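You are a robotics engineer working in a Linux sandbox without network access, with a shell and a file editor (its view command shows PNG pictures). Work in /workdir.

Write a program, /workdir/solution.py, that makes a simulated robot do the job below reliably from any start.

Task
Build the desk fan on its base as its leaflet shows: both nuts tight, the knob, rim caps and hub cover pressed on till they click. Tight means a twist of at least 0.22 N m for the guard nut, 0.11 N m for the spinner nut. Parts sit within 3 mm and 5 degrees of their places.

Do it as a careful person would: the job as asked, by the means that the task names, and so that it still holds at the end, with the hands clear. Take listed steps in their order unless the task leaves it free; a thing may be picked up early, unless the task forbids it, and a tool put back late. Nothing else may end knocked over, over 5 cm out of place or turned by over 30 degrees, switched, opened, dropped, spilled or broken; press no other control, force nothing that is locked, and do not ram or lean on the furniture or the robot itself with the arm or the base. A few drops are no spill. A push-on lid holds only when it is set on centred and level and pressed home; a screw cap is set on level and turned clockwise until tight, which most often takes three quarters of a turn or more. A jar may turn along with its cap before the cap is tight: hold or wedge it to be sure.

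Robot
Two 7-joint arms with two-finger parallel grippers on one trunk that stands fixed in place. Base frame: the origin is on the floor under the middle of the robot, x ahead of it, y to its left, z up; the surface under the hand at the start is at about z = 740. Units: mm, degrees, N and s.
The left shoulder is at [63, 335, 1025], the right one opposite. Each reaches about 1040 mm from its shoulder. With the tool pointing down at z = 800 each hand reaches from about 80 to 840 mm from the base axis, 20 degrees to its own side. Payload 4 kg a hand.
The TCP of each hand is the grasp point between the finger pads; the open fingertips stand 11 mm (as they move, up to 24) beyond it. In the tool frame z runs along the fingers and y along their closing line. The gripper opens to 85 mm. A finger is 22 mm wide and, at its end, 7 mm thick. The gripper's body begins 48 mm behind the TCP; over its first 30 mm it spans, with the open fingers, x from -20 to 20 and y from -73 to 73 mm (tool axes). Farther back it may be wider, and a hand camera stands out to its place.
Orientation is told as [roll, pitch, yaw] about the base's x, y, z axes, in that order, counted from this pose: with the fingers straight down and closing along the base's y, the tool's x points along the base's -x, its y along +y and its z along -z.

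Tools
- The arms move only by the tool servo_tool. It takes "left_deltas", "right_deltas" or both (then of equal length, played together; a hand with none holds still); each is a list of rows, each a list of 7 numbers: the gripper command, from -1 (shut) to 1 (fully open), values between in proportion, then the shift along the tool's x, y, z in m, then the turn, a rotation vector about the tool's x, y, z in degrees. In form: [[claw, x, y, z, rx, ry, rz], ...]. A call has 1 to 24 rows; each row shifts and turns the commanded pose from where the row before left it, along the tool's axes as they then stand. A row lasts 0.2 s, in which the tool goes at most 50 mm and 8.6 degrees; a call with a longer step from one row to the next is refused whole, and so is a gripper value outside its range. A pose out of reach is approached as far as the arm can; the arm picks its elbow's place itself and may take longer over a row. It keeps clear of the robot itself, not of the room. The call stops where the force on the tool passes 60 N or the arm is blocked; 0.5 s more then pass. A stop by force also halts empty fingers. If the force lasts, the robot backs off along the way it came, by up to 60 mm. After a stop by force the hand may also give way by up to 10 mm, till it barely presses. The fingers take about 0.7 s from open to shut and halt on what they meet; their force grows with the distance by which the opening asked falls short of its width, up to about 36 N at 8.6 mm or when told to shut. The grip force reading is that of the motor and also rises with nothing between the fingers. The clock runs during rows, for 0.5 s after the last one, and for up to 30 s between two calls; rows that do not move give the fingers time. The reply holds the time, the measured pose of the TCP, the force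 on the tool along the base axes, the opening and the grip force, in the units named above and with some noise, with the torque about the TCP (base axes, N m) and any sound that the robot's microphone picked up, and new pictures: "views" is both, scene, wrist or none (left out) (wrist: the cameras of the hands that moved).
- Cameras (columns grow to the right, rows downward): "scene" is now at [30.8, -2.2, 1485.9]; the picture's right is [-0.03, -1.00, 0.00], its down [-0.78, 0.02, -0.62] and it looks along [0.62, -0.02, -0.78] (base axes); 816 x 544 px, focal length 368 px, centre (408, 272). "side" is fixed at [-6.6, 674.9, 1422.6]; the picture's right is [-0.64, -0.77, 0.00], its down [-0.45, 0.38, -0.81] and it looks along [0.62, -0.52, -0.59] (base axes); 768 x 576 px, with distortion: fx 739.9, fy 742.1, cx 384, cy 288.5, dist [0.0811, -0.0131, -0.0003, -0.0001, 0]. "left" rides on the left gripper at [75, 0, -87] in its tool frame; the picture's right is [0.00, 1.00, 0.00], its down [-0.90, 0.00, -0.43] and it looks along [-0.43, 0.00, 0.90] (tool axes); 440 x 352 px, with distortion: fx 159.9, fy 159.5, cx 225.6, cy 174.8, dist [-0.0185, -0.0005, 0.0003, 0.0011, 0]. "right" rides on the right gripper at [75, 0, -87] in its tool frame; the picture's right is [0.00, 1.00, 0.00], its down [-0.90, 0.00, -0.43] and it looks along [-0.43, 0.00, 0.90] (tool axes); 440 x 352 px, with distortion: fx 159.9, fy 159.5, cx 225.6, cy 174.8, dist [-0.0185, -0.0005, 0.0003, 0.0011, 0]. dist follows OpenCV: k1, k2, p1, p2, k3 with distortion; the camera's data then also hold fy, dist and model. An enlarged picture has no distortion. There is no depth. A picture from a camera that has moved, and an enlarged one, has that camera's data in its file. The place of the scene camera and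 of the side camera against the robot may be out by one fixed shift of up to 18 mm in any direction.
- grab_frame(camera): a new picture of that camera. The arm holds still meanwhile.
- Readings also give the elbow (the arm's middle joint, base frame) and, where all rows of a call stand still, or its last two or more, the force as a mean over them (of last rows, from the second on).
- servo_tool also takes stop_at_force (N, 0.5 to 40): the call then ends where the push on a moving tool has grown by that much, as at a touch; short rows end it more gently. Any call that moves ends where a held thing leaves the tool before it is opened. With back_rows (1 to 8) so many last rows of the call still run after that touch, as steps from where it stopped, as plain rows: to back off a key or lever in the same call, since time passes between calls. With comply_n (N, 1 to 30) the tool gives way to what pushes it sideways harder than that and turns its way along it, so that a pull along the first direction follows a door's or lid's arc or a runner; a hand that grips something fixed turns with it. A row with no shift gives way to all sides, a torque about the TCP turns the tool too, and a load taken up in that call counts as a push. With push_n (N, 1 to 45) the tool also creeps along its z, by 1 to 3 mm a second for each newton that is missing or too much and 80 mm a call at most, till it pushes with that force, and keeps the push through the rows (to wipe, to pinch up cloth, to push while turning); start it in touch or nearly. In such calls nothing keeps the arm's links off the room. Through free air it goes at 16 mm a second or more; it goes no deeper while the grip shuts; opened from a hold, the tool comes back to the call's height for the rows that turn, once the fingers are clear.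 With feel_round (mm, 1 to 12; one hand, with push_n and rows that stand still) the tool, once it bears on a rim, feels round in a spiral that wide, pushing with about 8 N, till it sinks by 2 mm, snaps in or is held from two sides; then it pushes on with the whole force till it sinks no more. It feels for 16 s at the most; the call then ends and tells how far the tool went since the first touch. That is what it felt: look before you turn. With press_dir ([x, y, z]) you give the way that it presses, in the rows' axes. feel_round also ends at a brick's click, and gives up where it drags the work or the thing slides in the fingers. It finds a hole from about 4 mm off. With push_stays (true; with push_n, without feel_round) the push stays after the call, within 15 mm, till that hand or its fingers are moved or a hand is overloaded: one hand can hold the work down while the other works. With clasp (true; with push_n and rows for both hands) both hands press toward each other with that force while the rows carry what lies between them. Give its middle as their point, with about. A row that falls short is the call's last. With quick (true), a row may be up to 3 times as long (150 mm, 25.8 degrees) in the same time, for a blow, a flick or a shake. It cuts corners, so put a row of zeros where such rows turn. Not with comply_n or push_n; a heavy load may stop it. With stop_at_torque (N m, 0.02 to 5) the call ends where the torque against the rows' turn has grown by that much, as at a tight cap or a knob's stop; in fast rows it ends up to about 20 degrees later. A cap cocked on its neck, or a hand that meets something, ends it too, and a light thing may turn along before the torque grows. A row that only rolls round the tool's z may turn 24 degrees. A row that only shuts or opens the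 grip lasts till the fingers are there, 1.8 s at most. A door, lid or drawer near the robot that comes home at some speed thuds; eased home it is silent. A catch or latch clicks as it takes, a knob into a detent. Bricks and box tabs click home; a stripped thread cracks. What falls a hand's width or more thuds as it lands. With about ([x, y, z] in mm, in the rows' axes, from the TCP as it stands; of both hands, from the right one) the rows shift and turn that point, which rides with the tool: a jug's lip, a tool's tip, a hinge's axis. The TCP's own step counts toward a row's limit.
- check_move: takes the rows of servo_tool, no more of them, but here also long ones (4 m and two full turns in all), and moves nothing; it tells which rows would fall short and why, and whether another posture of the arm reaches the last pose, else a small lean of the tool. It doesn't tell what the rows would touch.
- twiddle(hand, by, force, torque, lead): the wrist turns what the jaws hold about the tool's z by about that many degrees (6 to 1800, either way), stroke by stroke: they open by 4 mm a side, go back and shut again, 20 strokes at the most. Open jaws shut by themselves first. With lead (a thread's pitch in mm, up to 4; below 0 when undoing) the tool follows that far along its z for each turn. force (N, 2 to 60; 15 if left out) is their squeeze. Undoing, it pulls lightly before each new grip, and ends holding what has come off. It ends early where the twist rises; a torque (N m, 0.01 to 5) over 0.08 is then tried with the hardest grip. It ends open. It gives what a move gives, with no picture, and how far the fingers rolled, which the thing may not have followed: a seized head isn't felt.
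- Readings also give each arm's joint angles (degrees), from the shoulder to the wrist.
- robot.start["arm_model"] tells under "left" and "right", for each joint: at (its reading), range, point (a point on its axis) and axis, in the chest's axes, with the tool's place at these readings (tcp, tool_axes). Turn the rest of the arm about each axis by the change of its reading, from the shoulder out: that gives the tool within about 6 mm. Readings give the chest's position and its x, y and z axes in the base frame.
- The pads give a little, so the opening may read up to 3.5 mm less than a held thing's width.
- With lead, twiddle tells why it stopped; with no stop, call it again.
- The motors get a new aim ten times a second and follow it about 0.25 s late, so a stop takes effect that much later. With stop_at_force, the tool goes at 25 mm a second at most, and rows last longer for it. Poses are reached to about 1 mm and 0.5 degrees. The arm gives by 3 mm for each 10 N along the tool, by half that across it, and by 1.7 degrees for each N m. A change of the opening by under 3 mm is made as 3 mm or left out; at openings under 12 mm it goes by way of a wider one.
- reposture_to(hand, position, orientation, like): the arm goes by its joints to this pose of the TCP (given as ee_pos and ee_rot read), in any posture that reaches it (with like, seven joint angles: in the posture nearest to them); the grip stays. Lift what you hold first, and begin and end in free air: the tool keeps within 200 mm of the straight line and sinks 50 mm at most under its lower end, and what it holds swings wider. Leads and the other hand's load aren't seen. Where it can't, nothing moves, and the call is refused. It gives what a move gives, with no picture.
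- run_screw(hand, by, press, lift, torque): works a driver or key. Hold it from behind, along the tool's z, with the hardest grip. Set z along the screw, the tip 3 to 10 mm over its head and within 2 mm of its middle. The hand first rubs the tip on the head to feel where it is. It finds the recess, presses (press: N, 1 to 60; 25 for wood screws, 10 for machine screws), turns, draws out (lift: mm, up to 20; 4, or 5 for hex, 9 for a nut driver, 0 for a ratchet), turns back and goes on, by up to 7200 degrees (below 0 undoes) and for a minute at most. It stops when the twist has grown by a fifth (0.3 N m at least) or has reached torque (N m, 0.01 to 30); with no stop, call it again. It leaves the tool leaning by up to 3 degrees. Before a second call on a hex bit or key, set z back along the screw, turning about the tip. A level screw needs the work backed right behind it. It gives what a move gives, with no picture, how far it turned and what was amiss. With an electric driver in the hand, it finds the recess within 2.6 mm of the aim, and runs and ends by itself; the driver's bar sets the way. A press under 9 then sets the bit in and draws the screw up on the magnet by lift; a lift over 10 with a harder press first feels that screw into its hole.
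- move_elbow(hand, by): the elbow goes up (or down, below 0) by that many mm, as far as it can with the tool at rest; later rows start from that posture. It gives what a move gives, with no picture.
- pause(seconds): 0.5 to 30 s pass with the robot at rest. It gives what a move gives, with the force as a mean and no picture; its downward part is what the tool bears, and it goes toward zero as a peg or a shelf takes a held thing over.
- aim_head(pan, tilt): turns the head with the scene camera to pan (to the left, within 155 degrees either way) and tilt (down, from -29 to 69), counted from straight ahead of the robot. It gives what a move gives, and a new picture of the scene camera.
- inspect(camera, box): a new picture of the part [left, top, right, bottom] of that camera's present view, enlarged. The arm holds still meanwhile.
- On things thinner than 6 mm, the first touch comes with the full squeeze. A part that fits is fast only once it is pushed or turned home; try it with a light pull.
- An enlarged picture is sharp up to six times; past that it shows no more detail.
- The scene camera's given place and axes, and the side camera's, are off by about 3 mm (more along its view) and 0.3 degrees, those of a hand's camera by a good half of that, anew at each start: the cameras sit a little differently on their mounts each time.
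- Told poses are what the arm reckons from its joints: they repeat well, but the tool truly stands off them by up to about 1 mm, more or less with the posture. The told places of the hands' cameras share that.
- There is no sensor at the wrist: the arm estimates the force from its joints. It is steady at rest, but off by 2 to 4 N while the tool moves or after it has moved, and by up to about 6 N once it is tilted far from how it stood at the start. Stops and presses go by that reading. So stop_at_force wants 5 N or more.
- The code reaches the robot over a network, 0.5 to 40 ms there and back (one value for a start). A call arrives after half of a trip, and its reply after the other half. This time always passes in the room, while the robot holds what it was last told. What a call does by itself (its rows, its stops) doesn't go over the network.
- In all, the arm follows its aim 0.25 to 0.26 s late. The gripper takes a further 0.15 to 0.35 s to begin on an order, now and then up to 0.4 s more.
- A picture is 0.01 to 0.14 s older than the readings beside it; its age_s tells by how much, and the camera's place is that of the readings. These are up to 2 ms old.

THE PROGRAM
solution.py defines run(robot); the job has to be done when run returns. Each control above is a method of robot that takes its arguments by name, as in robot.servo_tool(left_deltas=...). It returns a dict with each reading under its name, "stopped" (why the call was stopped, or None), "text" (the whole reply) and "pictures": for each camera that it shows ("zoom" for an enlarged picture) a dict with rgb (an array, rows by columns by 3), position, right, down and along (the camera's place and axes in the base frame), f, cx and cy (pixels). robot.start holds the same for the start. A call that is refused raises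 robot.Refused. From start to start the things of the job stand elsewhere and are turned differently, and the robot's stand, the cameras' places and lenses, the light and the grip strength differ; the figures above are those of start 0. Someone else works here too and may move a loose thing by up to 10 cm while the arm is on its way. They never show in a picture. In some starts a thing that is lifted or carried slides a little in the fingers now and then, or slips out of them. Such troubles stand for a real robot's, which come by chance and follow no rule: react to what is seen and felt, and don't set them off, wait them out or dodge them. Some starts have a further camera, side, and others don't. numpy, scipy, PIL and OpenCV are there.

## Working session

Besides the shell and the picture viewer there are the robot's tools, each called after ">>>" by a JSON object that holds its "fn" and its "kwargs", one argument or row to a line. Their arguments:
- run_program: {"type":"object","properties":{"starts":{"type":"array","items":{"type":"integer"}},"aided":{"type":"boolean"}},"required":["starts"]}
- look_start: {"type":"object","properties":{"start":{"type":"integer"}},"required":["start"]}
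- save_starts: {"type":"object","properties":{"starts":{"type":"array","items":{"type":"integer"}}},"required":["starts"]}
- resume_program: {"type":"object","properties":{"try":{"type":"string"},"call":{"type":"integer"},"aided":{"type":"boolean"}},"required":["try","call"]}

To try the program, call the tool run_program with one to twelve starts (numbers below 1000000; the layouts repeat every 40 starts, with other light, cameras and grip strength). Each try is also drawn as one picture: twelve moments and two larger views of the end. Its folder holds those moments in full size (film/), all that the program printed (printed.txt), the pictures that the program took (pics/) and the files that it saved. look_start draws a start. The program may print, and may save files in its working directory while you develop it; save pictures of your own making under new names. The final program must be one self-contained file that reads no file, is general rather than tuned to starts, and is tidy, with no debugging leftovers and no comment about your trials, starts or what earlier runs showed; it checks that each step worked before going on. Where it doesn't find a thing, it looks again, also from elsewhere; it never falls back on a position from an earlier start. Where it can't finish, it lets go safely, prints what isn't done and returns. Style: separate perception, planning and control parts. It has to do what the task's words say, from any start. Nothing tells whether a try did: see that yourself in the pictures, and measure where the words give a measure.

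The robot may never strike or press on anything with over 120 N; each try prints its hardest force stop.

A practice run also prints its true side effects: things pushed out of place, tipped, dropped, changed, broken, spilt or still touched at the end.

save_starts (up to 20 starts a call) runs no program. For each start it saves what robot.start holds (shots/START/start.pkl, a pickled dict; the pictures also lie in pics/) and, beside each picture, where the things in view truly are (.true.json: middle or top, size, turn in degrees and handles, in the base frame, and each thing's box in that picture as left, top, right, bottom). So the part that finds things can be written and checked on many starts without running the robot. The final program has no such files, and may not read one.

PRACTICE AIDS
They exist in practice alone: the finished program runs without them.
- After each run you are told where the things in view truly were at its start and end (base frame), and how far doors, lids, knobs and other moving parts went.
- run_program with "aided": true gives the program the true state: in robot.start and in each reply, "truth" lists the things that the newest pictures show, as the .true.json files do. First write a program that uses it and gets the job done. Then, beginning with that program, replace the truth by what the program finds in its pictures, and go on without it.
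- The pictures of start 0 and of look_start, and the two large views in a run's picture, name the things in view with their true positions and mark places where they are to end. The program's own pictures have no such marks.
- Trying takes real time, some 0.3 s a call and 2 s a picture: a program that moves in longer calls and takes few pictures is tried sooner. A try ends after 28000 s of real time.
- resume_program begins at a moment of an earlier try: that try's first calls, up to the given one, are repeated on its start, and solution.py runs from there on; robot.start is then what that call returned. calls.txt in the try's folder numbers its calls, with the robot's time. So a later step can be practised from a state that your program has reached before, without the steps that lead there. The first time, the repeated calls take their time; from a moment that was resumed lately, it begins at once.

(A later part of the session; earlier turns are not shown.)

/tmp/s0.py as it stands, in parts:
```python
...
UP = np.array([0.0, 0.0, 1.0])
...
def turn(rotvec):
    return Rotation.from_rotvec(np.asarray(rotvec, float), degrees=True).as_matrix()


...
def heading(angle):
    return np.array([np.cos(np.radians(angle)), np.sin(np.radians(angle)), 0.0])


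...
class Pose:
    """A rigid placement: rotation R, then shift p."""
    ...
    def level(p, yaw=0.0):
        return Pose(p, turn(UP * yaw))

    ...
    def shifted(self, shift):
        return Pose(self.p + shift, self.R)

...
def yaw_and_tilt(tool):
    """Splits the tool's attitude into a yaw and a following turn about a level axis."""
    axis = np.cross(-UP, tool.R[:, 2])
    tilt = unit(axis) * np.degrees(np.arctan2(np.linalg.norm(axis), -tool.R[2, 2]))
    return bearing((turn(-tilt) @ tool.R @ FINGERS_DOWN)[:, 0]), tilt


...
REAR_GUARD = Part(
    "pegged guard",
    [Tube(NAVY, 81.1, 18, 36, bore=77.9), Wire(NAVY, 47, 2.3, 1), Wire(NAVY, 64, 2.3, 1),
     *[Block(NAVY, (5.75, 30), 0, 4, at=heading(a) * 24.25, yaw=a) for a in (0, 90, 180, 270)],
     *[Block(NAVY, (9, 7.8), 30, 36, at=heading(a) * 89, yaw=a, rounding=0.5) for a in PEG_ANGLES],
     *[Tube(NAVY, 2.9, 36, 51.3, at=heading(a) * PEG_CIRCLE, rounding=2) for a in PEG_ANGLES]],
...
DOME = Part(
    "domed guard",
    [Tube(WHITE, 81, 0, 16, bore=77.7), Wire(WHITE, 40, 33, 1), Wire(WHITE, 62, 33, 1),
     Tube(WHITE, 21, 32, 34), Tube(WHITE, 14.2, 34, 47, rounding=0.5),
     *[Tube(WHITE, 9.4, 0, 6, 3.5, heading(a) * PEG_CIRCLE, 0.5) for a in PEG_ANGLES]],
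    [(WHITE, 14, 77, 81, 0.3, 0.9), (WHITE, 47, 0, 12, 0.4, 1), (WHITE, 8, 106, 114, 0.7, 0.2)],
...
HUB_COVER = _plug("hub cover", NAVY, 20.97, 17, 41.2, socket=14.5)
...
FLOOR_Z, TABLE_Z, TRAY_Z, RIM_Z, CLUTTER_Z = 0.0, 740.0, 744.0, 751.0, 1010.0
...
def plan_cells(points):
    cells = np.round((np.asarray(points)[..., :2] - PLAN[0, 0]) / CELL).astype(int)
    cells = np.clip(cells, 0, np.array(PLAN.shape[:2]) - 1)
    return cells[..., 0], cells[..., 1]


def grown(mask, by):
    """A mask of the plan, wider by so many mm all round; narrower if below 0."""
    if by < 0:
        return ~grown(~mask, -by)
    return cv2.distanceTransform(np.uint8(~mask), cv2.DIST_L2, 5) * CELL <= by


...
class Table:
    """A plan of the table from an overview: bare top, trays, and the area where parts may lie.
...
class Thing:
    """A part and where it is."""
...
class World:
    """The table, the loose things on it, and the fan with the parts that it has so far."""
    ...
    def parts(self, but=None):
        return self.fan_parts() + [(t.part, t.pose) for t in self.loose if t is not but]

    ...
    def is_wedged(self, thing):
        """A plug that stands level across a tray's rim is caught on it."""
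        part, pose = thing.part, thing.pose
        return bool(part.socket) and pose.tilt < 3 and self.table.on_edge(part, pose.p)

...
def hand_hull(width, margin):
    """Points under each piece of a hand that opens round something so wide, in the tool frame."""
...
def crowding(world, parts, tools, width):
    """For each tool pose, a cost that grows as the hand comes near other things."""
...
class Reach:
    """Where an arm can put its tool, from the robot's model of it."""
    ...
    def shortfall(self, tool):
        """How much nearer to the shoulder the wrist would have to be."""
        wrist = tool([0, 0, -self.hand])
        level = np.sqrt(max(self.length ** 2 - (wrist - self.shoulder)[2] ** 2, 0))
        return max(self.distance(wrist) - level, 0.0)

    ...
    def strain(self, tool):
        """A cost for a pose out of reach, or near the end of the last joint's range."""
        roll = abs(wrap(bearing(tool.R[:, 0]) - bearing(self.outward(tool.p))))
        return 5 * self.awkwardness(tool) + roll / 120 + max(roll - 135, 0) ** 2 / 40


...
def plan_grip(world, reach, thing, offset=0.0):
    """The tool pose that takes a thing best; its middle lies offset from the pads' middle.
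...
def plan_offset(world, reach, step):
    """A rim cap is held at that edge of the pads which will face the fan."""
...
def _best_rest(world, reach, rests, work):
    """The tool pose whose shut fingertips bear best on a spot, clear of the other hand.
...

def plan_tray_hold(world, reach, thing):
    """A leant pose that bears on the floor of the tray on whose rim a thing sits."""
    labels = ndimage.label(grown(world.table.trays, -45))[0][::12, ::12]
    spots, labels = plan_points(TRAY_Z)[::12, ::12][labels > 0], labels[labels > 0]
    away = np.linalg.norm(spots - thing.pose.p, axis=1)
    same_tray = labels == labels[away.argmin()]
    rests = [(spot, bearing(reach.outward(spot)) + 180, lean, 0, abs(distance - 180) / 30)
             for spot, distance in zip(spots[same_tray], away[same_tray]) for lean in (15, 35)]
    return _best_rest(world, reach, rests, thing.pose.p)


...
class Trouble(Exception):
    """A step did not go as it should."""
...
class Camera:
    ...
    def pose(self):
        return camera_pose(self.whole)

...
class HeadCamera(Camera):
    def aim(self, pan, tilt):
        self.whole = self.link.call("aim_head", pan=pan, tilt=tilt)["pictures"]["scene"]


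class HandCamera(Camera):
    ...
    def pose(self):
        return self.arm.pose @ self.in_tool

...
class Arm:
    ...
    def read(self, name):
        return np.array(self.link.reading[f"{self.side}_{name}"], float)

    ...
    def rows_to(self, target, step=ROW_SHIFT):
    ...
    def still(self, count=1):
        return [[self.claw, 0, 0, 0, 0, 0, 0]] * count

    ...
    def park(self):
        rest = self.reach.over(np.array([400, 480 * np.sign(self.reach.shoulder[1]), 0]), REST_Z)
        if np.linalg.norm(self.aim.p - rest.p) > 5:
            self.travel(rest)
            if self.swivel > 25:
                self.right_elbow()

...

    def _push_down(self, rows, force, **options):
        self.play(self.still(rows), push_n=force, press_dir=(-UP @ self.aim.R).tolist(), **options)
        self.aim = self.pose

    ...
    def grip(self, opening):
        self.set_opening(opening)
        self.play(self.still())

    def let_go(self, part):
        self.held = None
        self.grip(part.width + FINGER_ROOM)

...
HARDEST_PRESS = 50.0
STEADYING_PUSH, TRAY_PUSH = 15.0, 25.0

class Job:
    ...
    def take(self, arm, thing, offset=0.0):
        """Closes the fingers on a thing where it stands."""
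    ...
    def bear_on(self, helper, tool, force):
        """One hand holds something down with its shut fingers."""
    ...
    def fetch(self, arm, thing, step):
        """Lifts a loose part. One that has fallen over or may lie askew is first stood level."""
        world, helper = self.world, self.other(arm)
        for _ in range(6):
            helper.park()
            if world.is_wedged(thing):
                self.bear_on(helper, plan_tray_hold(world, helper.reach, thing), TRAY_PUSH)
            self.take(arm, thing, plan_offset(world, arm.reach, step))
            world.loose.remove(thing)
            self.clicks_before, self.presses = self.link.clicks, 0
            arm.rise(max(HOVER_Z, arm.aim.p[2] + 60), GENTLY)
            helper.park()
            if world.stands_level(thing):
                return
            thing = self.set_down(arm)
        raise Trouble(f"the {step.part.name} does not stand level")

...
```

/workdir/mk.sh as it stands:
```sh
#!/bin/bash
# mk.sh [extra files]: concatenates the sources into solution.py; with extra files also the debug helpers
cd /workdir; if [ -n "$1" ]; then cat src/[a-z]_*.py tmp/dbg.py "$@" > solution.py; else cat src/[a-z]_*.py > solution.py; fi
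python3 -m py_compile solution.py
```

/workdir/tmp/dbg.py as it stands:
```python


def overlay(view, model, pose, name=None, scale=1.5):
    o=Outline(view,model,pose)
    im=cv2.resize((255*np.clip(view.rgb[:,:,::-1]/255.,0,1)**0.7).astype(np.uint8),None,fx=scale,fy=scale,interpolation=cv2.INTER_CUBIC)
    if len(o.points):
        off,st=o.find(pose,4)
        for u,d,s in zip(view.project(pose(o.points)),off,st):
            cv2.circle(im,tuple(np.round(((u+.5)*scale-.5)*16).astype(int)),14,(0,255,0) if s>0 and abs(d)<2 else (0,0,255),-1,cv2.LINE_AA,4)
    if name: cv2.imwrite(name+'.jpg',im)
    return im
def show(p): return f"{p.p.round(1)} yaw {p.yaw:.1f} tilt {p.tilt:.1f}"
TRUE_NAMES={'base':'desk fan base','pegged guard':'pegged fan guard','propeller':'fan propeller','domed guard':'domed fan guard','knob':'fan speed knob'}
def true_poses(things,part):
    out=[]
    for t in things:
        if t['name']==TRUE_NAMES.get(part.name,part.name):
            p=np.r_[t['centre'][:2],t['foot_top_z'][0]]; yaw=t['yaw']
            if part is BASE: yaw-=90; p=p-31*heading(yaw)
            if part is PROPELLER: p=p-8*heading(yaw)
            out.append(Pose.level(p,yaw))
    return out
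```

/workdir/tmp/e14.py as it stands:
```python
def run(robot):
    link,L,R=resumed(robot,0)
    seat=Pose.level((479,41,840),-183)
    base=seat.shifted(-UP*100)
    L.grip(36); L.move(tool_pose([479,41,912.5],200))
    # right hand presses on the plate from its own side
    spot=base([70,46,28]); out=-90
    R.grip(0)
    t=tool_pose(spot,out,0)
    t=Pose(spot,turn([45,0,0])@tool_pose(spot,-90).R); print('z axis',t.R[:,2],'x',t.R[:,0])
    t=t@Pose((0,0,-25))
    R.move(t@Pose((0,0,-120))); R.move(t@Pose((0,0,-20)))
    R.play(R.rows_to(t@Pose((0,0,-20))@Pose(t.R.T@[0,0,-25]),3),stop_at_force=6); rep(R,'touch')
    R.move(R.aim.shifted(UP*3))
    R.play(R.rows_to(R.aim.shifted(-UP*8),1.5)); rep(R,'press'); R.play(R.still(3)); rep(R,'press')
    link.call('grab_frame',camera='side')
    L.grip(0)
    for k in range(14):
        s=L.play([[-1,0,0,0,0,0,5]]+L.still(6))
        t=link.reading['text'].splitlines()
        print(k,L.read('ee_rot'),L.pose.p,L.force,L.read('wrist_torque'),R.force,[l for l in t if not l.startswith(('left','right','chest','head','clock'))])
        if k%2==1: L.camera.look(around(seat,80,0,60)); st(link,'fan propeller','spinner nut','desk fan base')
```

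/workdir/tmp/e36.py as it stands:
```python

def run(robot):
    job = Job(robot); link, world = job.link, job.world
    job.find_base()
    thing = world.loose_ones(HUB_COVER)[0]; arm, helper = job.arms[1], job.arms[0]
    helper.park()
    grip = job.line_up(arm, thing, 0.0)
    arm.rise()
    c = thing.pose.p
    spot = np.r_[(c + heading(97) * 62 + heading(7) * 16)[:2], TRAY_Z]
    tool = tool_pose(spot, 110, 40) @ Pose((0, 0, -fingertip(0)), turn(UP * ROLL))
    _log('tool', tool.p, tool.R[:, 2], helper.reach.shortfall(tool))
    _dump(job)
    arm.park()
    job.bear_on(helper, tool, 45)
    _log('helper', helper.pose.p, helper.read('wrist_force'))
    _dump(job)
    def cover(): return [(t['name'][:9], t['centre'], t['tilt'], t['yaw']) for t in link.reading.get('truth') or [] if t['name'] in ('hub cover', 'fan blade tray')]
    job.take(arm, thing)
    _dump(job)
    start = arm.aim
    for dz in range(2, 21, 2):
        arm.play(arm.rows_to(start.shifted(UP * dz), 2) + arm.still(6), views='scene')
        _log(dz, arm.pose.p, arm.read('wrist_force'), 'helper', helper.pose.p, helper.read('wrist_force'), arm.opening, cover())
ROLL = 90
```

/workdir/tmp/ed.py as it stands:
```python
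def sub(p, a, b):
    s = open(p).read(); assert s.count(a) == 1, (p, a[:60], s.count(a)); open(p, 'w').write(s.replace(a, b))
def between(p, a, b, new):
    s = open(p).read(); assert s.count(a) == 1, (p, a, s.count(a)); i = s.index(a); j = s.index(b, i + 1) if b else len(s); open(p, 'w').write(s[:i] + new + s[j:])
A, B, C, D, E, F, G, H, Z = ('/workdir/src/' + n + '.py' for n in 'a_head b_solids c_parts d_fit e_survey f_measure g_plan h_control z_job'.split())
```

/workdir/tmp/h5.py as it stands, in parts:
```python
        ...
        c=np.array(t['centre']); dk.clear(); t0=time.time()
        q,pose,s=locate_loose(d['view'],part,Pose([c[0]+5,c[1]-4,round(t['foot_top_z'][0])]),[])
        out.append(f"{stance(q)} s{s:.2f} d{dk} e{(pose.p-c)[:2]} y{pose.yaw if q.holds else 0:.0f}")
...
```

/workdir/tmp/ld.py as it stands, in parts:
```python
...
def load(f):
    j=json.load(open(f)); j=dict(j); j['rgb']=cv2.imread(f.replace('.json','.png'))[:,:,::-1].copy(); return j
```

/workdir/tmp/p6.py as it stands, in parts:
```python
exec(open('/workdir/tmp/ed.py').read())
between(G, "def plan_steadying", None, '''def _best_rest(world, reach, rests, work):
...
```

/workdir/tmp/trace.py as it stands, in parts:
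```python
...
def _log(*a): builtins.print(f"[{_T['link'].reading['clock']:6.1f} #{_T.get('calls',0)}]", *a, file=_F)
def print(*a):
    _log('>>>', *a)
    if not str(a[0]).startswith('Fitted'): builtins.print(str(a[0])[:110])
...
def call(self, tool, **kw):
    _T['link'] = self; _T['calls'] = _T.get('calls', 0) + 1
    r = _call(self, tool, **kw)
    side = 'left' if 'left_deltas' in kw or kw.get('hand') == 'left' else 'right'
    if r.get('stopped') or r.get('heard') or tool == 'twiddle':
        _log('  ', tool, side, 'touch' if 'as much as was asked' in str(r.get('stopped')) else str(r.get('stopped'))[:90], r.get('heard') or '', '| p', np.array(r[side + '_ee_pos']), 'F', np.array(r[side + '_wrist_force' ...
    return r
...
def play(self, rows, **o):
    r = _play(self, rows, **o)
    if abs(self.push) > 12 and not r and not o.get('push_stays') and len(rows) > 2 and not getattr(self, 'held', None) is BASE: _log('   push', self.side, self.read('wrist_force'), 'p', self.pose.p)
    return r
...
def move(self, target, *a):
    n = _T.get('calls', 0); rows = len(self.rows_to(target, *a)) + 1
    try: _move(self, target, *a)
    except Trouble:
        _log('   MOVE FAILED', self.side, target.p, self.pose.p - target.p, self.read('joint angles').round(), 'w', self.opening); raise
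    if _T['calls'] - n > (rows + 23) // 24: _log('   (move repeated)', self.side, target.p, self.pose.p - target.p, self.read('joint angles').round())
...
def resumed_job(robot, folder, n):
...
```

```bash
cd /workdir; ./mk.sh tmp/trace.py tmp/e36.py; echo ok
```

```text
ok
```

>>> {"fn": "run_program", "kwargs": {
  "starts": [14],
  "aided": true
}}

```text
start 14: the program ran to its end; ended at 91 s after 41 calls; force stops 0; side effects: dfan tray b is still touched; dfan boss is still touched; picture: runs/036_start14/film.png
truly, at the start (base frame, mm): desk fan base middle [630.0, 20.0, 818.0], turned -77.0 degrees; pegged fan guard middle [641.0, 235.0, 770.0], turned -90.0 degrees; fan propeller middle [536.0, -199.0, 757.0], turned -83.0 degrees; domed fan guard middle [652.0, -335.0, 767.0], turned -83.0 degrees; guard nut middle [696.0, 375.0, 750.0], turned -90.0 degrees; spinner nut middle [626.0, 375.0, 751.0], turned -90.0 degrees; rim cap middle [509.0, 320.0, 751.0], turned -90.0 degrees; rim cap middle [509.0, 270.0, 751.0], turned -90.0 degrees; rim cap middle [509.0, 220.0, 751.0], turned -90.0 degrees; rim cap middle [509.0, 170.0, 751.0], turned -90.0 degrees; hub cover middle [464.0, -314.0, 753.0], turned 7.0 degrees; fan speed knob middle [526.0, 475.0, 748.0], turned -107.0 degrees; fan nuts tray middle [611.0, 275.0, 745.0], turned -90.0 degrees; fan blade tray middle [601.0, -269.0, 745.0], turned -83.0 degrees
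truly, at the end (base frame, mm): desk fan base middle [630.0, 20.0, 818.0], turned -77.0 degrees; pegged fan guard middle [641.0, 235.0, 770.0], turned -90.0 degrees; fan propeller middle [541.0, -208.0, 757.0], turned -83.0 degrees; domed fan guard middle [656.0, -345.0, 767.0], turned -83.0 degrees; guard nut middle [696.0, 375.0, 750.0], turned -90.0 degrees; spinner nut middle [626.0, 375.0, 751.0], turned -90.0 degrees; rim cap middle [509.0, 320.0, 751.0], turned -90.0 degrees; rim cap middle [509.0, 270.0, 751.0], turned -90.0 degrees; rim cap middle [509.0, 220.0, 751.0], turned -90.0 degrees; rim cap middle [509.0, 170.0, 751.0], turned -90.0 degrees; hub cover middle [468.0, -322.0, 755.0], turned 7.0 degrees; fan speed knob middle [526.0, 475.0, 748.0], turned -107.0 degrees; fan blade tray middle [605.0, -278.0, 745.0], turned -83.0 degrees; desk fan leaflet middle [875.0, -280.0, 873.0], turned -90.0 degrees
```

```bash
cd /workdir; sed -n '/bear_on/,$p' runs/036_start14/trace.txt | cut -c1-260
```

```text
[  38.9 #19] bear_on left  
[  54.1 #23]    servo_tool left touch  | p [ 465.8 -235.8  764.7] F [ 0.7 -0.2  0.6] w 0.0
[  54.1 #23]    lowered left touch True at [0.  0.7 6. ] F [ 0.7 -0.2  0.6] foot 
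[  56.3 #24] helper [ 465.6 -235.3  763.9] [-12.6  22.7  45. ]
[  56.3 #24]    STATE 24
[  56.3 #24] take right hub cover
[  58.9 #26]    o005_locate_loose_hub_cover [ 463.2 -312.4  744. ] yaw 9.9 tilt 0.0 s 0.90 moved [ 0.4  2.4 -0. ] err [-0.8  1.6 -1. ] cpu 0.2
[  62.5 #28]    o006_locate_loose_hub_cover [ 463.1 -312.8  744. ] yaw 11.9 tilt 0.0 s 0.95 moved [-0.2 -0.4 -0. ] err [-0.9  1.2 -1. ] cpu 0.2
[  68.0 #30]    lowered right touch False at [-0.1  0.6  0.1] F [-0.2  0.5  0.8] foot 
[  69.9 #31]    gripped [ 463.1 -312.1  768.8] [  0.1   0.1 129.9] w 41.9 wrist -63 grasp [ 0.4  0.  24.8]
[  69.9 #31]    STATE 31
[  71.9 #32] 2 [ 463.1 -312.1  768.9] [-1.3  2.3 -3. ] helper [ 465.7 -235.4  763.9] [-12.4  22.4  45. ] 41.9 [('hub cover', [464.0, -314.0, 753.0], 0, 7.0), ('fan blade', [601.0, -269.0, 745.0], 0, -83.0)]
[  74.1 #33] 4 [ 467.3 -320.7  768.9] [ 5.9 -9.1 -8.8] helper [ 470.  -243.5  763.8] [-7.2  9.6 44.3] 41.9 [('hub cover', [468.0, -322.0, 754.0], 0, 7.0), ('fan blade', [605.0, -278.0, 745.0], 0, -83.0)]
[  76.2 #34]    push right [  6.9  -8.  -13.3] p [ 467.3 -320.6  769. ]
[  76.2 #34] 6 [ 467.3 -320.6  769. ] [  6.9  -8.  -13.3] helper [ 470.  -243.5  763.8] [-7.1  9.7 44.1] 41.9 [('hub cover', [468.0, -322.0, 754.0], 0, 7.0), ('fan blade', [605.0, -278.0, 745.0], 0, -83.0)]
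[  78.4 #35]    push right [  8.   -8.  -17.7] p [ 467.2 -320.5  769.2]
[  78.4 #35] 8 [ 467.2 -320.5  769.2] [  8.   -8.  -17.7] helper [ 470.  -243.5  763.8] [-7.4  9.9 44.4] 41.9 [('hub cover', [468.0, -322.0, 754.0], 0, 7.0), ('fan blade', [605.0, -278.0, 745.0], 0, -83.0)]
[  80.6 #36]    push right [  9.1  -7.9 -22. ] p [ 467.2 -320.4  769.4]
[  80.6 #36] 10 [ 467.2 -320.4  769.4] [  9.1  -7.9 -22. ] helper [ 470.  -243.5  763.8] [-7.5  9.8 44.4] 41.9 [('hub cover', [468.0, -322.0, 754.0], 0, 7.0), ('fan blade', [605.0, -278.0, 745.0], 0, -83.0)]
[  82.7 #37]    push right [ 10.   -7.7 -25.8] p [ 467.2 -320.2  770. ]
[  82.7 #37] 12 [ 467.2 -320.2  770. ] [ 10.   -7.7 -25.8] helper [ 470.  -243.5  763.8] [-7.7 10.  44.5] 41.9 [('hub cover', [468.0, -322.0, 754.0], 0, 7.0), ('fan blade', [605.0, -278.0, 745.0], 0, -83.0)]
[  84.9 #38]    push right [  9.8  -7.7 -28.1] p [ 466.6 -320.   771.3]
[  84.9 #38] 14 [ 466.6 -320.   771.3] [  9.8  -7.7 -28.1] helper [ 470.  -243.5  763.8] [-7.8  9.9 44.5] 41.9 [('hub cover', [468.0, -322.0, 755.0], 1, 7.0), ('fan blade', [605.0, -278.0, 745.0], 0, -83.0)]
[  87.1 #39]    push right [ 10.9  -6.4 -28.5] p [ 466.3 -319.2  773.3]
[  87.1 #39] 16 [ 466.3 -319.2  773.3] [ 10.9  -6.4 -28.5] helper [ 469.9 -243.6  763.8] [-7.9  9.9 44.6] 41.9 [('hub cover', [468.0, -322.0, 755.0], 1, 7.0), ('fan blade', [605.0, -278.0, 745.0], 0, -83.0)]
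[  89.2 #40]    push right [ 10.2  -6.9 -30.1] p [ 465.9 -318.6  774.9]
[  89.2 #40] 18 [ 465.9 -318.6  774.9] [ 10.2  -6.9 -30.1] helper [ 469.9 -243.6  763.8] [-7.7  9.8 44.7] 41.9 [('hub cover', [468.0, -322.0, 755.0], 1, 7.0), ('fan blade', [605.0, -278.0, 745.0], 0, -83.0)]
[  91.4 #41]    push right [ 10.2  -5.4 -30.4] p [ 465.5 -318.3  776.4]
[  91.4 #41] 20 [ 465.5 -318.3  776.4] [ 10.2  -5.4 -30.4] helper [ 469.9 -243.6  763.8] [-7.9  9.9 44.6] 41.9 [('hub cover', [468.0, -322.0, 755.0], 1, 7.0), ('fan blade', [605.0, -278.0, 745.0], 0, -83.0)]
```

View /workdir/runs/036_start14/film.png

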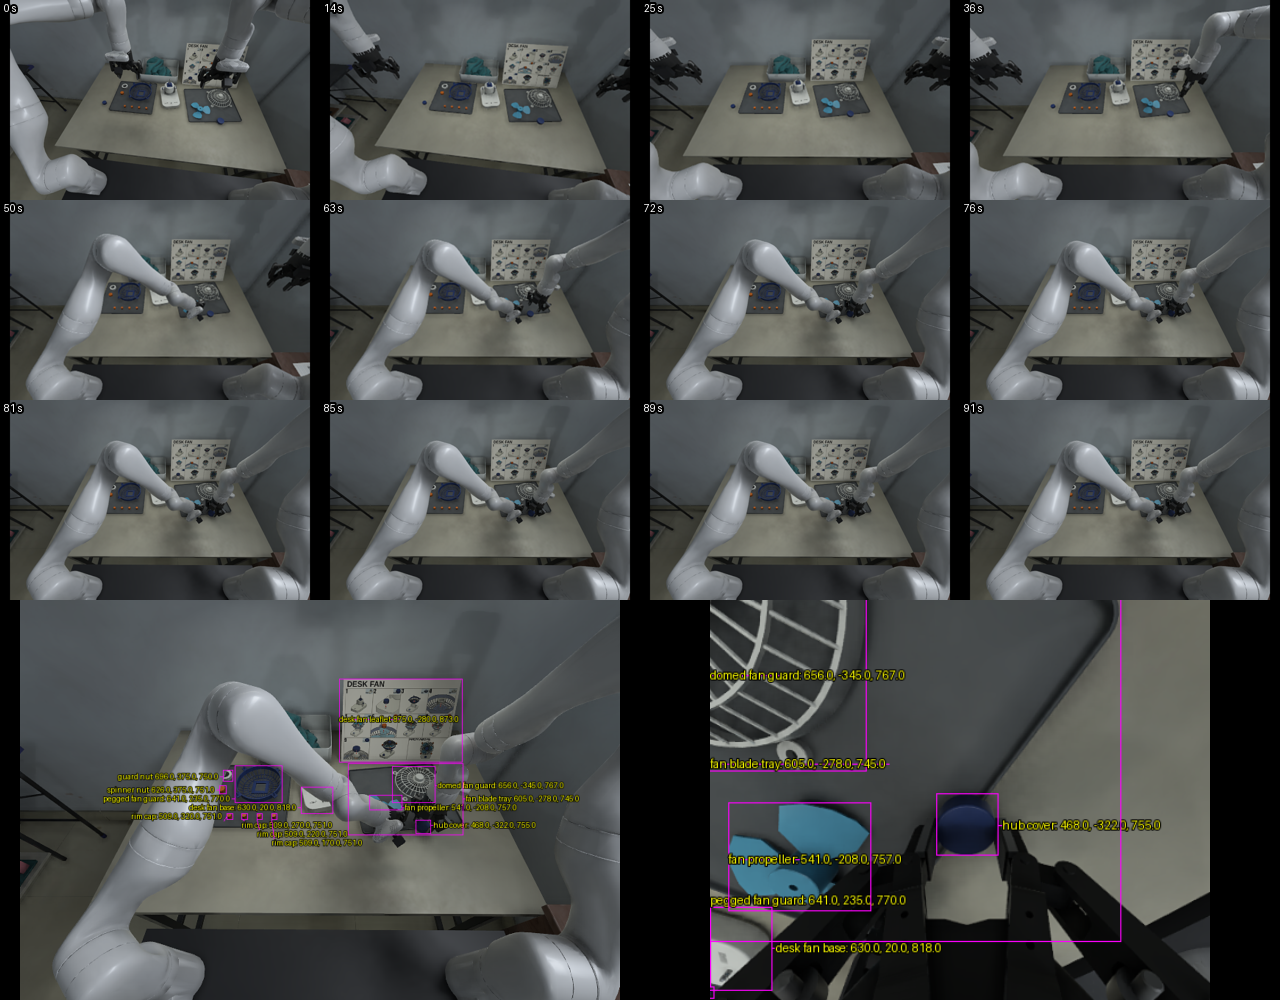

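```bash
cd /workdir; cat > tmp/e37.py <<'E'

def run(robot):
    job = resumed_job(robot, '036_start14', 31); link, world = job.link, job.world
    arm, helper = job.arms[1], job.arms[0]
    def cover(): return [(t['name'][:9], t['centre'], t['tilt'], t['yaw']) for t in link.reading.get('truth') or [] if t['name'] in ('hub cover', 'fan blade tray')]
    def rep(tag): _log(tag, arm.pose.p, arm.read('ee_rot'), arm.read('wrist_force'), arm.read('wrist_torque'), 'helper', helper.pose.p, helper.read('wrist_force'), arm.opening, cover())
    arm.aim = arm.pose
    start = arm.aim
    arm.play(arm.rows_to(start.shifted(UP * 7), 2) + arm.still(2), views='scene'); rep('pull')
    up = arm.aim
    for k, a in enumerate((8, -8, 15, -15, 25, -25)):
        arm.play(arm.rows_to(Pose(up.p + UP * k, turn(UP * a) @ up.R), 2) + arm.still(2), views='scene'); rep(f'twist {a}')
E
./mk.sh tmp/trace.py tmp/e37.py
```

```text
(no output)
```

>>> {"fn": "resume_program", "kwargs": {
  "try": "036_start14",
  "call": 31,
  "aided": true
}}

```text
start 14: the program ran to its end; ended at 83 s after 7 calls; force stops 0; side effects: dfan tray b is still touched; dfan boss is still touched; picture: runs/037_start14/film.png
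truly, at the start (base frame, mm): desk fan base middle [630.0, 20.0, 818.0], turned -77.0 degrees; pegged fan guard middle [641.0, 235.0, 770.0], turned -90.0 degrees; fan propeller middle [536.0, -199.0, 757.0], turned -83.0 degrees; domed fan guard middle [652.0, -335.0, 767.0], turned -83.0 degrees; guard nut middle [696.0, 375.0, 750.0], turned -90.0 degrees; spinner nut middle [626.0, 375.0, 751.0], turned -90.0 degrees; rim cap middle [509.0, 320.0, 751.0], turned -90.0 degrees; rim cap middle [509.0, 270.0, 751.0], turned -90.0 degrees; rim cap middle [509.0, 220.0, 751.0], turned -90.0 degrees; rim cap middle [509.0, 170.0, 751.0], turned -90.0 degrees; hub cover middle [464.0, -314.0, 753.0], turned 7.0 degrees; fan speed knob middle [526.0, 475.0, 748.0], turned -107.0 degrees; fan nuts tray middle [611.0, 275.0, 745.0], turned -90.0 degrees; fan blade tray middle [601.0, -269.0, 745.0], turned -83.0 degrees
truly, at the end (base frame, mm): desk fan base middle [630.0, 20.0, 818.0], turned -77.0 degrees; pegged fan guard middle [641.0, 235.0, 770.0], turned -90.0 degrees; fan propeller middle [548.0, -213.0, 757.0], turned -82.0 degrees; domed fan guard middle [665.0, -348.0, 767.0], turned -82.0 degrees; guard nut middle [696.0, 375.0, 750.0], turned -90.0 degrees; spinner nut middle [626.0, 375.0, 751.0], turned -90.0 degrees; rim cap middle [509.0, 320.0, 751.0], turned -90.0 degrees; rim cap middle [509.0, 270.0, 751.0], turned -90.0 degrees; rim cap middle [509.0, 220.0, 751.0], turned -90.0 degrees; rim cap middle [509.0, 170.0, 751.0], turned -90.0 degrees; hub cover middle [477.0, -329.0, 754.0], turned 8.0 degrees; fan speed knob middle [526.0, 475.0, 748.0], turned -107.0 degrees; fan blade tray middle [613.0, -283.0, 745.0], turned -82.0 degrees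; desk fan leaflet middle [875.0, -280.0, 873.0], turned -90.0 degrees
```

```bash
cd /workdir; d=$(ls -dt runs/* | head -1); echo $d; cut -c1-290 $d/trace.txt
```

```text
runs/037_start14
[  71.7 #32]    push right [  7.8  -9.  -16.1] p [ 466.6 -320.9  768.9]
[  71.7 #32] pull [ 466.6 -320.9  768.9] [  0.1   0.6 129.4] [  7.8  -9.  -16.1] [-0.3 -0.2 -0.1] helper [ 469.7 -243.8  763.7] [-6.8  9.8 42.5] 41.9 [('hub cover', [468.0, -323.0, 754.0], 0, 7.0), ('fan blade', [605.0, -278.0, 745.0], 0, -83.0)]
[  73.0 #33]    push right [  5.1  -6.3 -12.8] p [ 464.8 -319.2  769.5]
[  73.0 #33] twist 8 [ 464.8 -319.2  769.5] [  0.    0.2 137.3] [  5.1  -6.3 -12.8] [-0.2 -0.1 -0.1] helper [ 469.7 -243.8  763.7] [-6.5  9.7 42.4] 41.6 [('hub cover', [468.0, -323.0, 754.0], 1, 7.0), ('fan blade', [605.0, -278.0, 745.0], 0, -83.0)]
[  74.6 #34]    push right [  3.3  -2.2 -13.6] p [ 463.2 -315.1  771.4]
[  74.6 #34] twist -8 [ 463.2 -315.1  771.4] [  0.5   0.  122.6] [  3.3  -2.2 -13.6] [-0.   0.2  0.3] helper [ 469.7 -243.8  763.7] [-7.  10.  43.6] 41.9 [('hub cover', [468.0, -323.0, 754.0], 0, 7.0), ('fan blade', [605.0, -278.0, 745.0], 0, -83.0)]
[  76.2 #35] twist 15 [ 459.4 -315.4  774. ] [  0.4  -0.5 143.7] [-4.8 -1.8 -8.2] [-0.1  0.3 -0.7] helper [ 469.7 -243.8  763.7] [-6.8  9.7 43.4] 41.2 [('hub cover', [468.0, -322.0, 754.0], 1, 7.0), ('fan blade', [605.0, -278.0, 745.0], 0, -83.0)]
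[  78.4 #36] twist -15 [ 460.1 -307.   775.5] [  0.5  -0.8 116.5] [-3.3 10.  -7.5] [0.2 0.3 0.4] helper [ 469.7 -243.8  763.7] [-6.7  9.5 43.2] 39.9 [('hub cover', [468.0, -323.0, 754.0], 1, 7.0), ('fan blade', [605.0, -278.0, 745.0], 0, -83.0)]
[  80.6 #37] twist 25 [ 449.2 -313.6  778.4] [  0.5  -2.2 154.4] [-21.1  -0.2   3.5] [ 0.4  0.6 -0.2] helper [ 477.2 -249.7  763.6] [ 2.9 -0.1 43.7] 0.0 [('hub cover', [477.0, -329.0, 754.0], 1, 8.0), ('fan blade', [613.0, -283.0, 745.0], 0, -82.0)]
[  82.6 #38]    servo_tool right stopped in row 6 (right hand): the held thing left the tool; the commanded pose is now the  | p [ 453.2 -306.2  777.9] F [-1.   1.3 -1.6] w 0.0
[  82.6 #38] twist -25 [ 453.2 -306.2  777.9] [  0.8  -1.3 117.8] [-1.   1.3 -1.6] [-0.   0.1 -0. ] helper [ 477.3 -249.9  763.7] [ 3.6 -0.6 45.4] 0.0 [('hub cover', [477.0, -329.0, 754.0], 0, 8.0), ('fan blade', [613.0, -283.0, 745.0], 0, -82.0)]
```

```bash
cd /workdir; cat > tmp/e38.py <<'E'

def run(robot):
    job = resumed_job(robot, '036_start14', 31); link, world = job.link, job.world
    arm, helper = job.arms[1], job.arms[0]
    def cover(): return [(t['centre'], t['tilt'], t.get('foot_top_z')) for t in link.reading.get('truth') or [] if t['name'] in ('hub cover', 'fan blade tray')]
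    def rep(tag): _log(tag, arm.pose.p, arm.read('wrist_force'), 'helper', helper.pose.p, helper.read('wrist_force'), arm.opening, cover())
    arm.aim = arm.pose
    for k in range(6):
        start = arm.aim
        arm.play(arm.rows_to(start.shifted(UP * 11), 2) + arm.still(2), views='scene'); rep('pull')
        for j in range(2):
            arm.play(arm.still(20), views='scene'); rep('hold')
        if abs(arm.push) < 10: break
        arm.aim = arm.pose
        arm.play(arm.rows_to(arm.pose.shifted(UP * 0.1), 2))
        arm.grip(55); arm.aim = arm.pose
        arm.move(Pose([*arm.pose.p[:2], 768.8], start.R)); arm.grip(0); rep('regrip')
E
./mk.sh tmp/trace.py tmp/e38.py
```

```text
(no output)
```

>>> {"fn": "resume_program", "kwargs": {
  "try": "036_start14",
  "call": 31,
  "aided": true
}}

```text
start 14: the program crashed; ended at 85 s after 6 calls; force stops 0; side effects: dfan tray b is still touched; picture: runs/038_start14/film.png
truly, at the start (base frame, mm): desk fan base middle [630.0, 20.0, 818.0], turned -77.0 degrees; pegged fan guard middle [641.0, 235.0, 770.0], turned -90.0 degrees; fan propeller middle [536.0, -199.0, 757.0], turned -83.0 degrees; domed fan guard middle [652.0, -335.0, 767.0], turned -83.0 degrees; guard nut middle [696.0, 375.0, 750.0], turned -90.0 degrees; spinner nut middle [626.0, 375.0, 751.0], turned -90.0 degrees; rim cap middle [509.0, 320.0, 751.0], turned -90.0 degrees; rim cap middle [509.0, 270.0, 751.0], turned -90.0 degrees; rim cap middle [509.0, 220.0, 751.0], turned -90.0 degrees; rim cap middle [509.0, 170.0, 751.0], turned -90.0 degrees; hub cover middle [464.0, -314.0, 753.0], turned 7.0 degrees; fan speed knob middle [526.0, 475.0, 748.0], turned -107.0 degrees; fan nuts tray middle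 [611.0, 275.0, 745.0], turned -90.0 degrees; fan blade tray middle [601.0, -269.0, 745.0], turned -83.0 degrees
truly, at the end (base frame, mm): desk fan base middle [630.0, 20.0, 818.0], turned -77.0 degrees; pegged fan guard middle [641.0, 235.0, 770.0], turned -90.0 degrees; fan propeller middle [541.0, -208.0, 757.0], turned -83.0 degrees; domed fan guard middle [656.0, -345.0, 767.0], turned -83.0 degrees; guard nut middle [696.0, 375.0, 750.0], turned -90.0 degrees; spinner nut middle [626.0, 375.0, 751.0], turned -90.0 degrees; rim cap middle [509.0, 320.0, 751.0], turned -90.0 degrees; rim cap middle [509.0, 270.0, 751.0], turned -90.0 degrees; rim cap middle [509.0, 220.0, 751.0], turned -90.0 degrees; rim cap middle [509.0, 170.0, 751.0], turned -90.0 degrees; hub cover middle [468.0, -322.0, 755.0], turned 7.0 degrees; fan speed knob middle [526.0, 475.0, 748.0], turned -107.0 degrees; fan blade tray middle [605.0, -278.0, 745.0], turned -83.0 degrees; desk fan leaflet middle [875.0, -280.0, 873.0], turned -90.0 degrees
Traceback (most recent call last):
  File "solution.py", line 2269, in run
    arm.move(Pose([*arm.pose.p[:2], 768.8], start.R)); arm.grip(0); rep('regrip')
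    ~~~~~~~~^^^^^^^^^^^^^^^^^^^^^^^^^^^^^^^^^^^^^^^^^
  File "solution.py", line 2204, in move
    try: _move(self, target, *a)
         ~~~~~^^^^^^^^^^^^^^^^^^
  File "solution.py", line 1479, in move
    raise Trouble(f"the {self.held.name} has left the fingers")
<run_path>.Trouble: the hub cover has left the fingers
```

```bash
cd /workdir; d=$(ls -dt runs/* | head -1); echo $d; grep -v " push " $d/trace.txt | cut -c1-250
```

```text
runs/038_start14
[  72.1 #32] pull [ 466.6 -320.8  769.1] [  9.8  -9.4 -24.7] helper [ 469.6 -243.8  763.7] [-7.2  9.9 42.7] 41.9 [([468.0, -323.0, 754.0], 0, [745.0, 762.0]), ([605.0, -278.0, 745.0], 0, [740.0, 751.0])]
[  76.6 #33] hold [ 466.5 -320.6  769.6] [  9.7  -7.8 -24.6] helper [ 469.6 -243.8  763.7] [-7.1  9.8 42.7] 41.9 [([468.0, -322.0, 754.0], 0, [745.0, 763.0]), ([605.0, -278.0, 745.0], 0, [740.0, 751.0])]
[  81.2 #34] hold [ 466.5 -320.5  770.4] [  9.3  -8.1 -22.4] helper [ 469.6 -243.8  763.7] [-7.1  9.8 42.8] 41.9 [([468.0, -322.0, 755.0], 1, [746.0, 763.0]), ([605.0, -278.0, 745.0], 0, [740.0, 751.0])]
[  85.2 #37]    MOVE FAILED right [ 465.7 -319.5  768.8] [-2.7  7.1  9.5] [ -4.  37.  -9. 114.  11.  30. -63.] w 54.8
```

```bash
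cd /workdir; cat > tmp/e38.py <<'E'

def run(robot):
    job = resumed_job(robot, '036_start14', 31); link, world = job.link, job.world
    arm, helper = job.arms[1], job.arms[0]
    def cover(): return [(t['centre'], t['tilt'], t.get('foot_top_z')) for t in link.reading.get('truth') or [] if t['name'] in ('hub cover',)]
    def rep(tag): _log(tag, arm.pose.p, arm.read('wrist_force'), 'helper', helper.pose.p, helper.read('wrist_force'), arm.opening, cover())
    arm.aim = arm.pose; z0 = arm.pose.p[2]
    for k in range(22):
        arm.play(arm.rows_to(arm.aim.shifted(UP * (arm.pose.p[2] + 10 - arm.aim.p[2])), 2) + arm.still(15), views='scene'); rep('pull')
        if arm.pose.p[2] > z0 + 12: break
E
./mk.sh tmp/trace.py tmp/e38.py
```

```text
(no output)
```

>>> {"fn": "resume_program", "kwargs": {
  "try": "036_start14",
  "call": 31,
  "aided": true
}}

```text
start 14: the program ran to its end; ended at 116 s after 12 calls; force stops 0; side effects: dfan tray b is still touched; dfan boss is still touched; picture: runs/039_start14/film.png
truly, at the start (base frame, mm): desk fan base middle [630.0, 20.0, 818.0], turned -77.0 degrees; pegged fan guard middle [641.0, 235.0, 770.0], turned -90.0 degrees; fan propeller middle [536.0, -199.0, 757.0], turned -83.0 degrees; domed fan guard middle [652.0, -335.0, 767.0], turned -83.0 degrees; guard nut middle [696.0, 375.0, 750.0], turned -90.0 degrees; spinner nut middle [626.0, 375.0, 751.0], turned -90.0 degrees; rim cap middle [509.0, 320.0, 751.0], turned -90.0 degrees; rim cap middle [509.0, 270.0, 751.0], turned -90.0 degrees; rim cap middle [509.0, 220.0, 751.0], turned -90.0 degrees; rim cap middle [509.0, 170.0, 751.0], turned -90.0 degrees; hub cover middle [464.0, -314.0, 753.0], turned 7.0 degrees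; fan speed knob middle [526.0, 475.0, 748.0], turned -107.0 degrees; fan nuts tray middle [611.0, 275.0, 745.0], turned -90.0 degrees; fan blade tray middle [601.0, -269.0, 745.0], turned -83.0 degrees
truly, at the end (base frame, mm): desk fan base middle [630.0, 20.0, 818.0], turned -77.0 degrees; pegged fan guard middle [641.0, 235.0, 770.0], turned -90.0 degrees; fan propeller middle [541.0, -208.0, 757.0], turned -83.0 degrees; domed fan guard middle [656.0, -345.0, 767.0], turned -83.0 degrees; guard nut middle [696.0, 375.0, 750.0], turned -90.0 degrees; spinner nut middle [626.0, 375.0, 751.0], turned -90.0 degrees; rim cap middle [509.0, 320.0, 751.0], turned -90.0 degrees; rim cap middle [509.0, 270.0, 751.0], turned -90.0 degrees; rim cap middle [509.0, 220.0, 751.0], turned -90.0 degrees; rim cap middle [509.0, 170.0, 751.0], turned -90.0 degrees; hub cover middle [466.0, -318.0, 763.0], turned 4.0 degrees; fan speed knob middle [526.0, 475.0, 748.0], turned -107.0 degrees; fan blade tray middle [605.0, -278.0, 745.0], turned -83.0 degrees; desk fan leaflet middle [875.0, -280.0, 873.0], turned -90.0 degrees
```

```bash
cd /workdir; d=$(ls -dt runs/* | head -1); echo $d; grep -v " push " $d/trace.txt | cut -c1-250
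```

```text
runs/039_start14
[  74.5 #32] pull [ 466.6 -320.7  769.3] [  9.7  -8.2 -22.5] helper [ 469.7 -243.8  763.7] [-6.3 11.5 43. ] 41.9 [([468.0, -322.0, 754.0], 0, [745.0, 762.0])]
[  78.2 #33] pull [ 466.6 -320.5  769.7] [  9.8  -7.7 -23.3] helper [ 469.7 -243.8  763.7] [-6.1 11.1 42.8] 41.9 [([468.0, -322.0, 754.0], 0, [746.0, 763.0])]
[  82.0 #34] pull [ 466.6 -320.4  770.5] [  9.7  -7.9 -22.7] helper [ 469.7 -243.8  763.7] [-6.6 11.1 42.9] 41.9 [([468.0, -322.0, 755.0], 1, [746.0, 763.0])]
[  85.8 #35] pull [ 466.6 -320.1  770.9] [  9.9  -7.6 -26. ] helper [ 469.7 -243.8  763.7] [-6.5 11.2 42.9] 41.9 [([468.0, -322.0, 755.0], 1, [746.0, 764.0])]
[  89.5 #36] pull [ 466.6 -320.   771.2] [  9.7  -7.3 -25.2] helper [ 469.7 -243.8  763.7] [-6.5 11.2 43. ] 41.9 [([468.0, -322.0, 755.0], 1, [746.0, 764.0])]
[  93.3 #37] pull [ 466.5 -319.7  771.7] [  9.4  -7.  -24.3] helper [ 469.7 -243.8  763.7] [-6.4 11.2 42.8] 41.9 [([468.0, -322.0, 756.0], 1, [747.0, 765.0])]
[  97.0 #38] pull [ 466.5 -319.6  772.1] [ 10.   -6.2 -26.3] helper [ 469.7 -243.8  763.7] [-6.5 11.1 43. ] 41.9 [([468.0, -322.0, 756.0], 1, [747.0, 765.0])]
[ 100.8 #39] pull [ 466.5 -319.5  772.3] [  9.8  -6.  -25.5] helper [ 469.7 -243.8  763.7] [-6.6 11.2 43. ] 41.9 [([468.0, -321.0, 756.0], 1, [747.0, 765.0])]
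[ 104.6 #40] pull [ 466.5 -319.3  772.7] [  9.5  -5.8 -24.6] helper [ 469.7 -243.8  763.7] [-6.3 11.2 42.9] 41.9 [([468.0, -321.0, 757.0], 1, [748.0, 766.0])]
[ 108.3 #41] pull [ 466.3 -319.3  773.2] [  9.7  -6.4 -24.8] helper [ 469.7 -243.8  763.7] [-6.5 11.1 42.8] 41.9 [([468.0, -321.0, 757.0], 1, [748.0, 766.0])]
[ 112.1 #42] pull [ 466.2 -319.1  773.6] [ 10.   -6.2 -26.3] helper [ 469.7 -243.8  763.7] [-6.5 11.2 42.9] 41.9 [([468.0, -321.0, 758.0], 1, [748.0, 767.0])]
[ 115.8 #43] pull [ 463.3 -314.6  782.8] [ 0.1 -1.4 -4.4] helper [ 469.7 -243.8  763.7] [-6.3 11.2 43.9] 42.2 [([466.0, -318.0, 763.0], 18, [747.0, 779.0])]
```

```bash
cd /workdir
cat > tmp/p7.py <<'E'
exec(open('/workdir/tmp/ed.py').read())
between(G, 'def plan_tray_hold', None, '') if False else None
s = open(G).read()
i = s.index('def plan_tray_hold')
s = s[:i] + '''def plan_tray_hold(world, reach, thing, grip):
    """A leant pose that bears on a tray's floor, close to a thing that the other hand grips."""
    floor = grown(world.table.trays, -14)
    ways = [way for way in range(0, 360, 10) if floor[plan_cells(thing.pose.p + heading(way) * 65)]]
    rests = [(np.r_[(thing.pose.p + heading(way) * 65)[:2], TRAY_Z], way + swing, 42, roll,
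              abs(swing) / 15)
             for way in ways or [0] for swing in (-30, 0, 30) for roll in (0, 90, -90)]
    return _best_rest(world, reach, rests, grip([35, 0, -40]))
'''
open(G, 'w').write(s)
sub(H, '''    def _push_down(self''', '''    def pull_free(self):
        """A long, steady pull on a held part that sticks. It is let go if it does not come."""
        start = self.aim
        for _ in range(30):
            risen = min(self.pose.p[2] - start.p[2], 10)
            self.play(self.rows_to(start.shifted(UP * (risen + 10)), 2) + self.still(15))
            if self.pose.p[2] > start.p[2] + 17:
                return
        self.play(self.rows_to(start, 2))
        self.let_go(self.held)
        raise Trouble("a part does not come off the tray")

    def _push_down(self''')
sub(Z, '''            if world.is_wedged(thing):
                self.bear_on(helper, plan_tray_hold(world, helper.reach, thing), TRAY_PUSH)
            self.take(arm, thing, plan_offset(world, arm.reach, step))
            world.loose.remove(thing)
''', '''            wedged, offset = world.is_wedged(thing), plan_offset(world, arm.reach, step)
            if wedged:
                grip = plan_grip(world, arm.reach, thing, offset)
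                arm.park()
                self.bear_on(helper, plan_tray_hold(world, helper.reach, thing, grip), TRAY_PUSH)
            self.take(arm, thing, offset)
            if wedged:
                arm.pull_free()
            world.loose.remove(thing)
''')
sub(Z, 'TRAY_PUSH = 15.0, 25.0', 'TRAY_PUSH = 15.0, 45.0')
E
python3 tmp/p7.py; cat src/[a-z]_*.py > /tmp/s0.py; cd /tmp; python3 - <<'E'
from s0 import *
import gzip,pickle
np.set_printoptions(suppress=True,precision=1)
st=pickle.load(gzip.open('/workdir/runs/036_start14/state_24.pkl.gz'))
w=World(); w.table=Table.__new__(Table); vars(w.table).update(st['table']); w.fan=Pose.level([430,-20,740],13)
w.built+= [(REAR_GUARD,Pose(UP*100)),(DOME,Pose(UP*136))]
th=Thing(HUB_COVER,Pose([463,-312.5,744])); w.loose=[th]
R=[Reach(st['start']['arm_model'][s],np.array(st['start']['chest position'])) for s in ('left','right')]
for fan in ([430,-20,740],[480,-60,740],[520,0,740]):
  w.fan=Pose.level(fan,13)
  g=plan_grip(w,R[1],th); print('grip',g.p,yaw_and_tilt(g), g.R[:,0])
  t=plan_tray_hold(w,R[0],th,g); print(t.p,t.R[:,2].round(2),t.R[:,0].round(2),yaw_and_tilt(t)[0],R[0].shortfall(t),R[0].strain(t), crowding(w,w.parts(),[t.shifted(UP*14)],0))
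  a=t(hand_hull(0,0).reshape(-1,3)); b=g(hand_hull(41,0).reshape(-1,3)); print('gap',np.linalg.norm(a[:,None]-b[None],axis=2).min())
E
```

```text
grip [ 463.  -312.5  769.2] (130.0, array([ 0., -0.,  0.])) [ 0.6 -0.8  0. ]
[ 490.8 -236.1  762.2] [-0.2 -0.6 -0.7] [ 0.9 -0.3  0. ] 160.0 0.0 0.27328265936199 [1.3]
gap 9.29820556655759
grip [ 463.  -312.5  769.2] (130.0, array([ 0., -0.,  0.])) [ 0.6 -0.8  0. ]
[ 503.7 -242.   762.2] [-0.3 -0.6 -0.7] [ 0.9 -0.5  0. ] 149.99999999999997 0.0 0.1856197124690008 [31.8]
gap 8.005029416079582
grip [ 463.  -312.5  769.2] (130.0, array([ 0., -0.,  0.])) [ 0.6 -0.8  0. ]
[ 482.4 -235.3  762.2] [ 0.1 -0.7 -0.7] [-1.  -0.2  0. ] 10.000000000000009 0.0 0.9725071680832431 [2.4]
gap 8.384976008366142
```

```bash
cd /workdir; python3 - <<'E'
exec(open('/workdir/tmp/ed.py').read())
sub(G, '''    floor = grown(world.table.trays, -14)
    ways = [way for way in range(0, 360, 10) if floor[plan_cells(thing.pose.p + heading(way) * 65)]]
    rests = [(np.r_[(thing.pose.p + heading(way) * 65)[:2], TRAY_Z], way + swing, 42, roll,
              abs(swing) / 15)
             for way in ways or [0] for swing in (-30, 0, 30) for roll in (0, 90, -90)]
''', '''    floor, middle = grown(world.table.trays, -14), np.r_[thing.pose.p[:2], TRAY_Z]
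    spots = {way: middle + heading(way) * 70 for way in range(0, 360, 10)}
    rests = [(spot, way + swing, 42, roll, abs(swing) / 15 + 1000 * (not floor[plan_cells(spot)]))
             for way, spot in spots.items() for swing in (-30, 0, 30) for roll in (0, 90, -90)]
''')
E
./mk.sh tmp/trace.py
```

```text
(no output)
```

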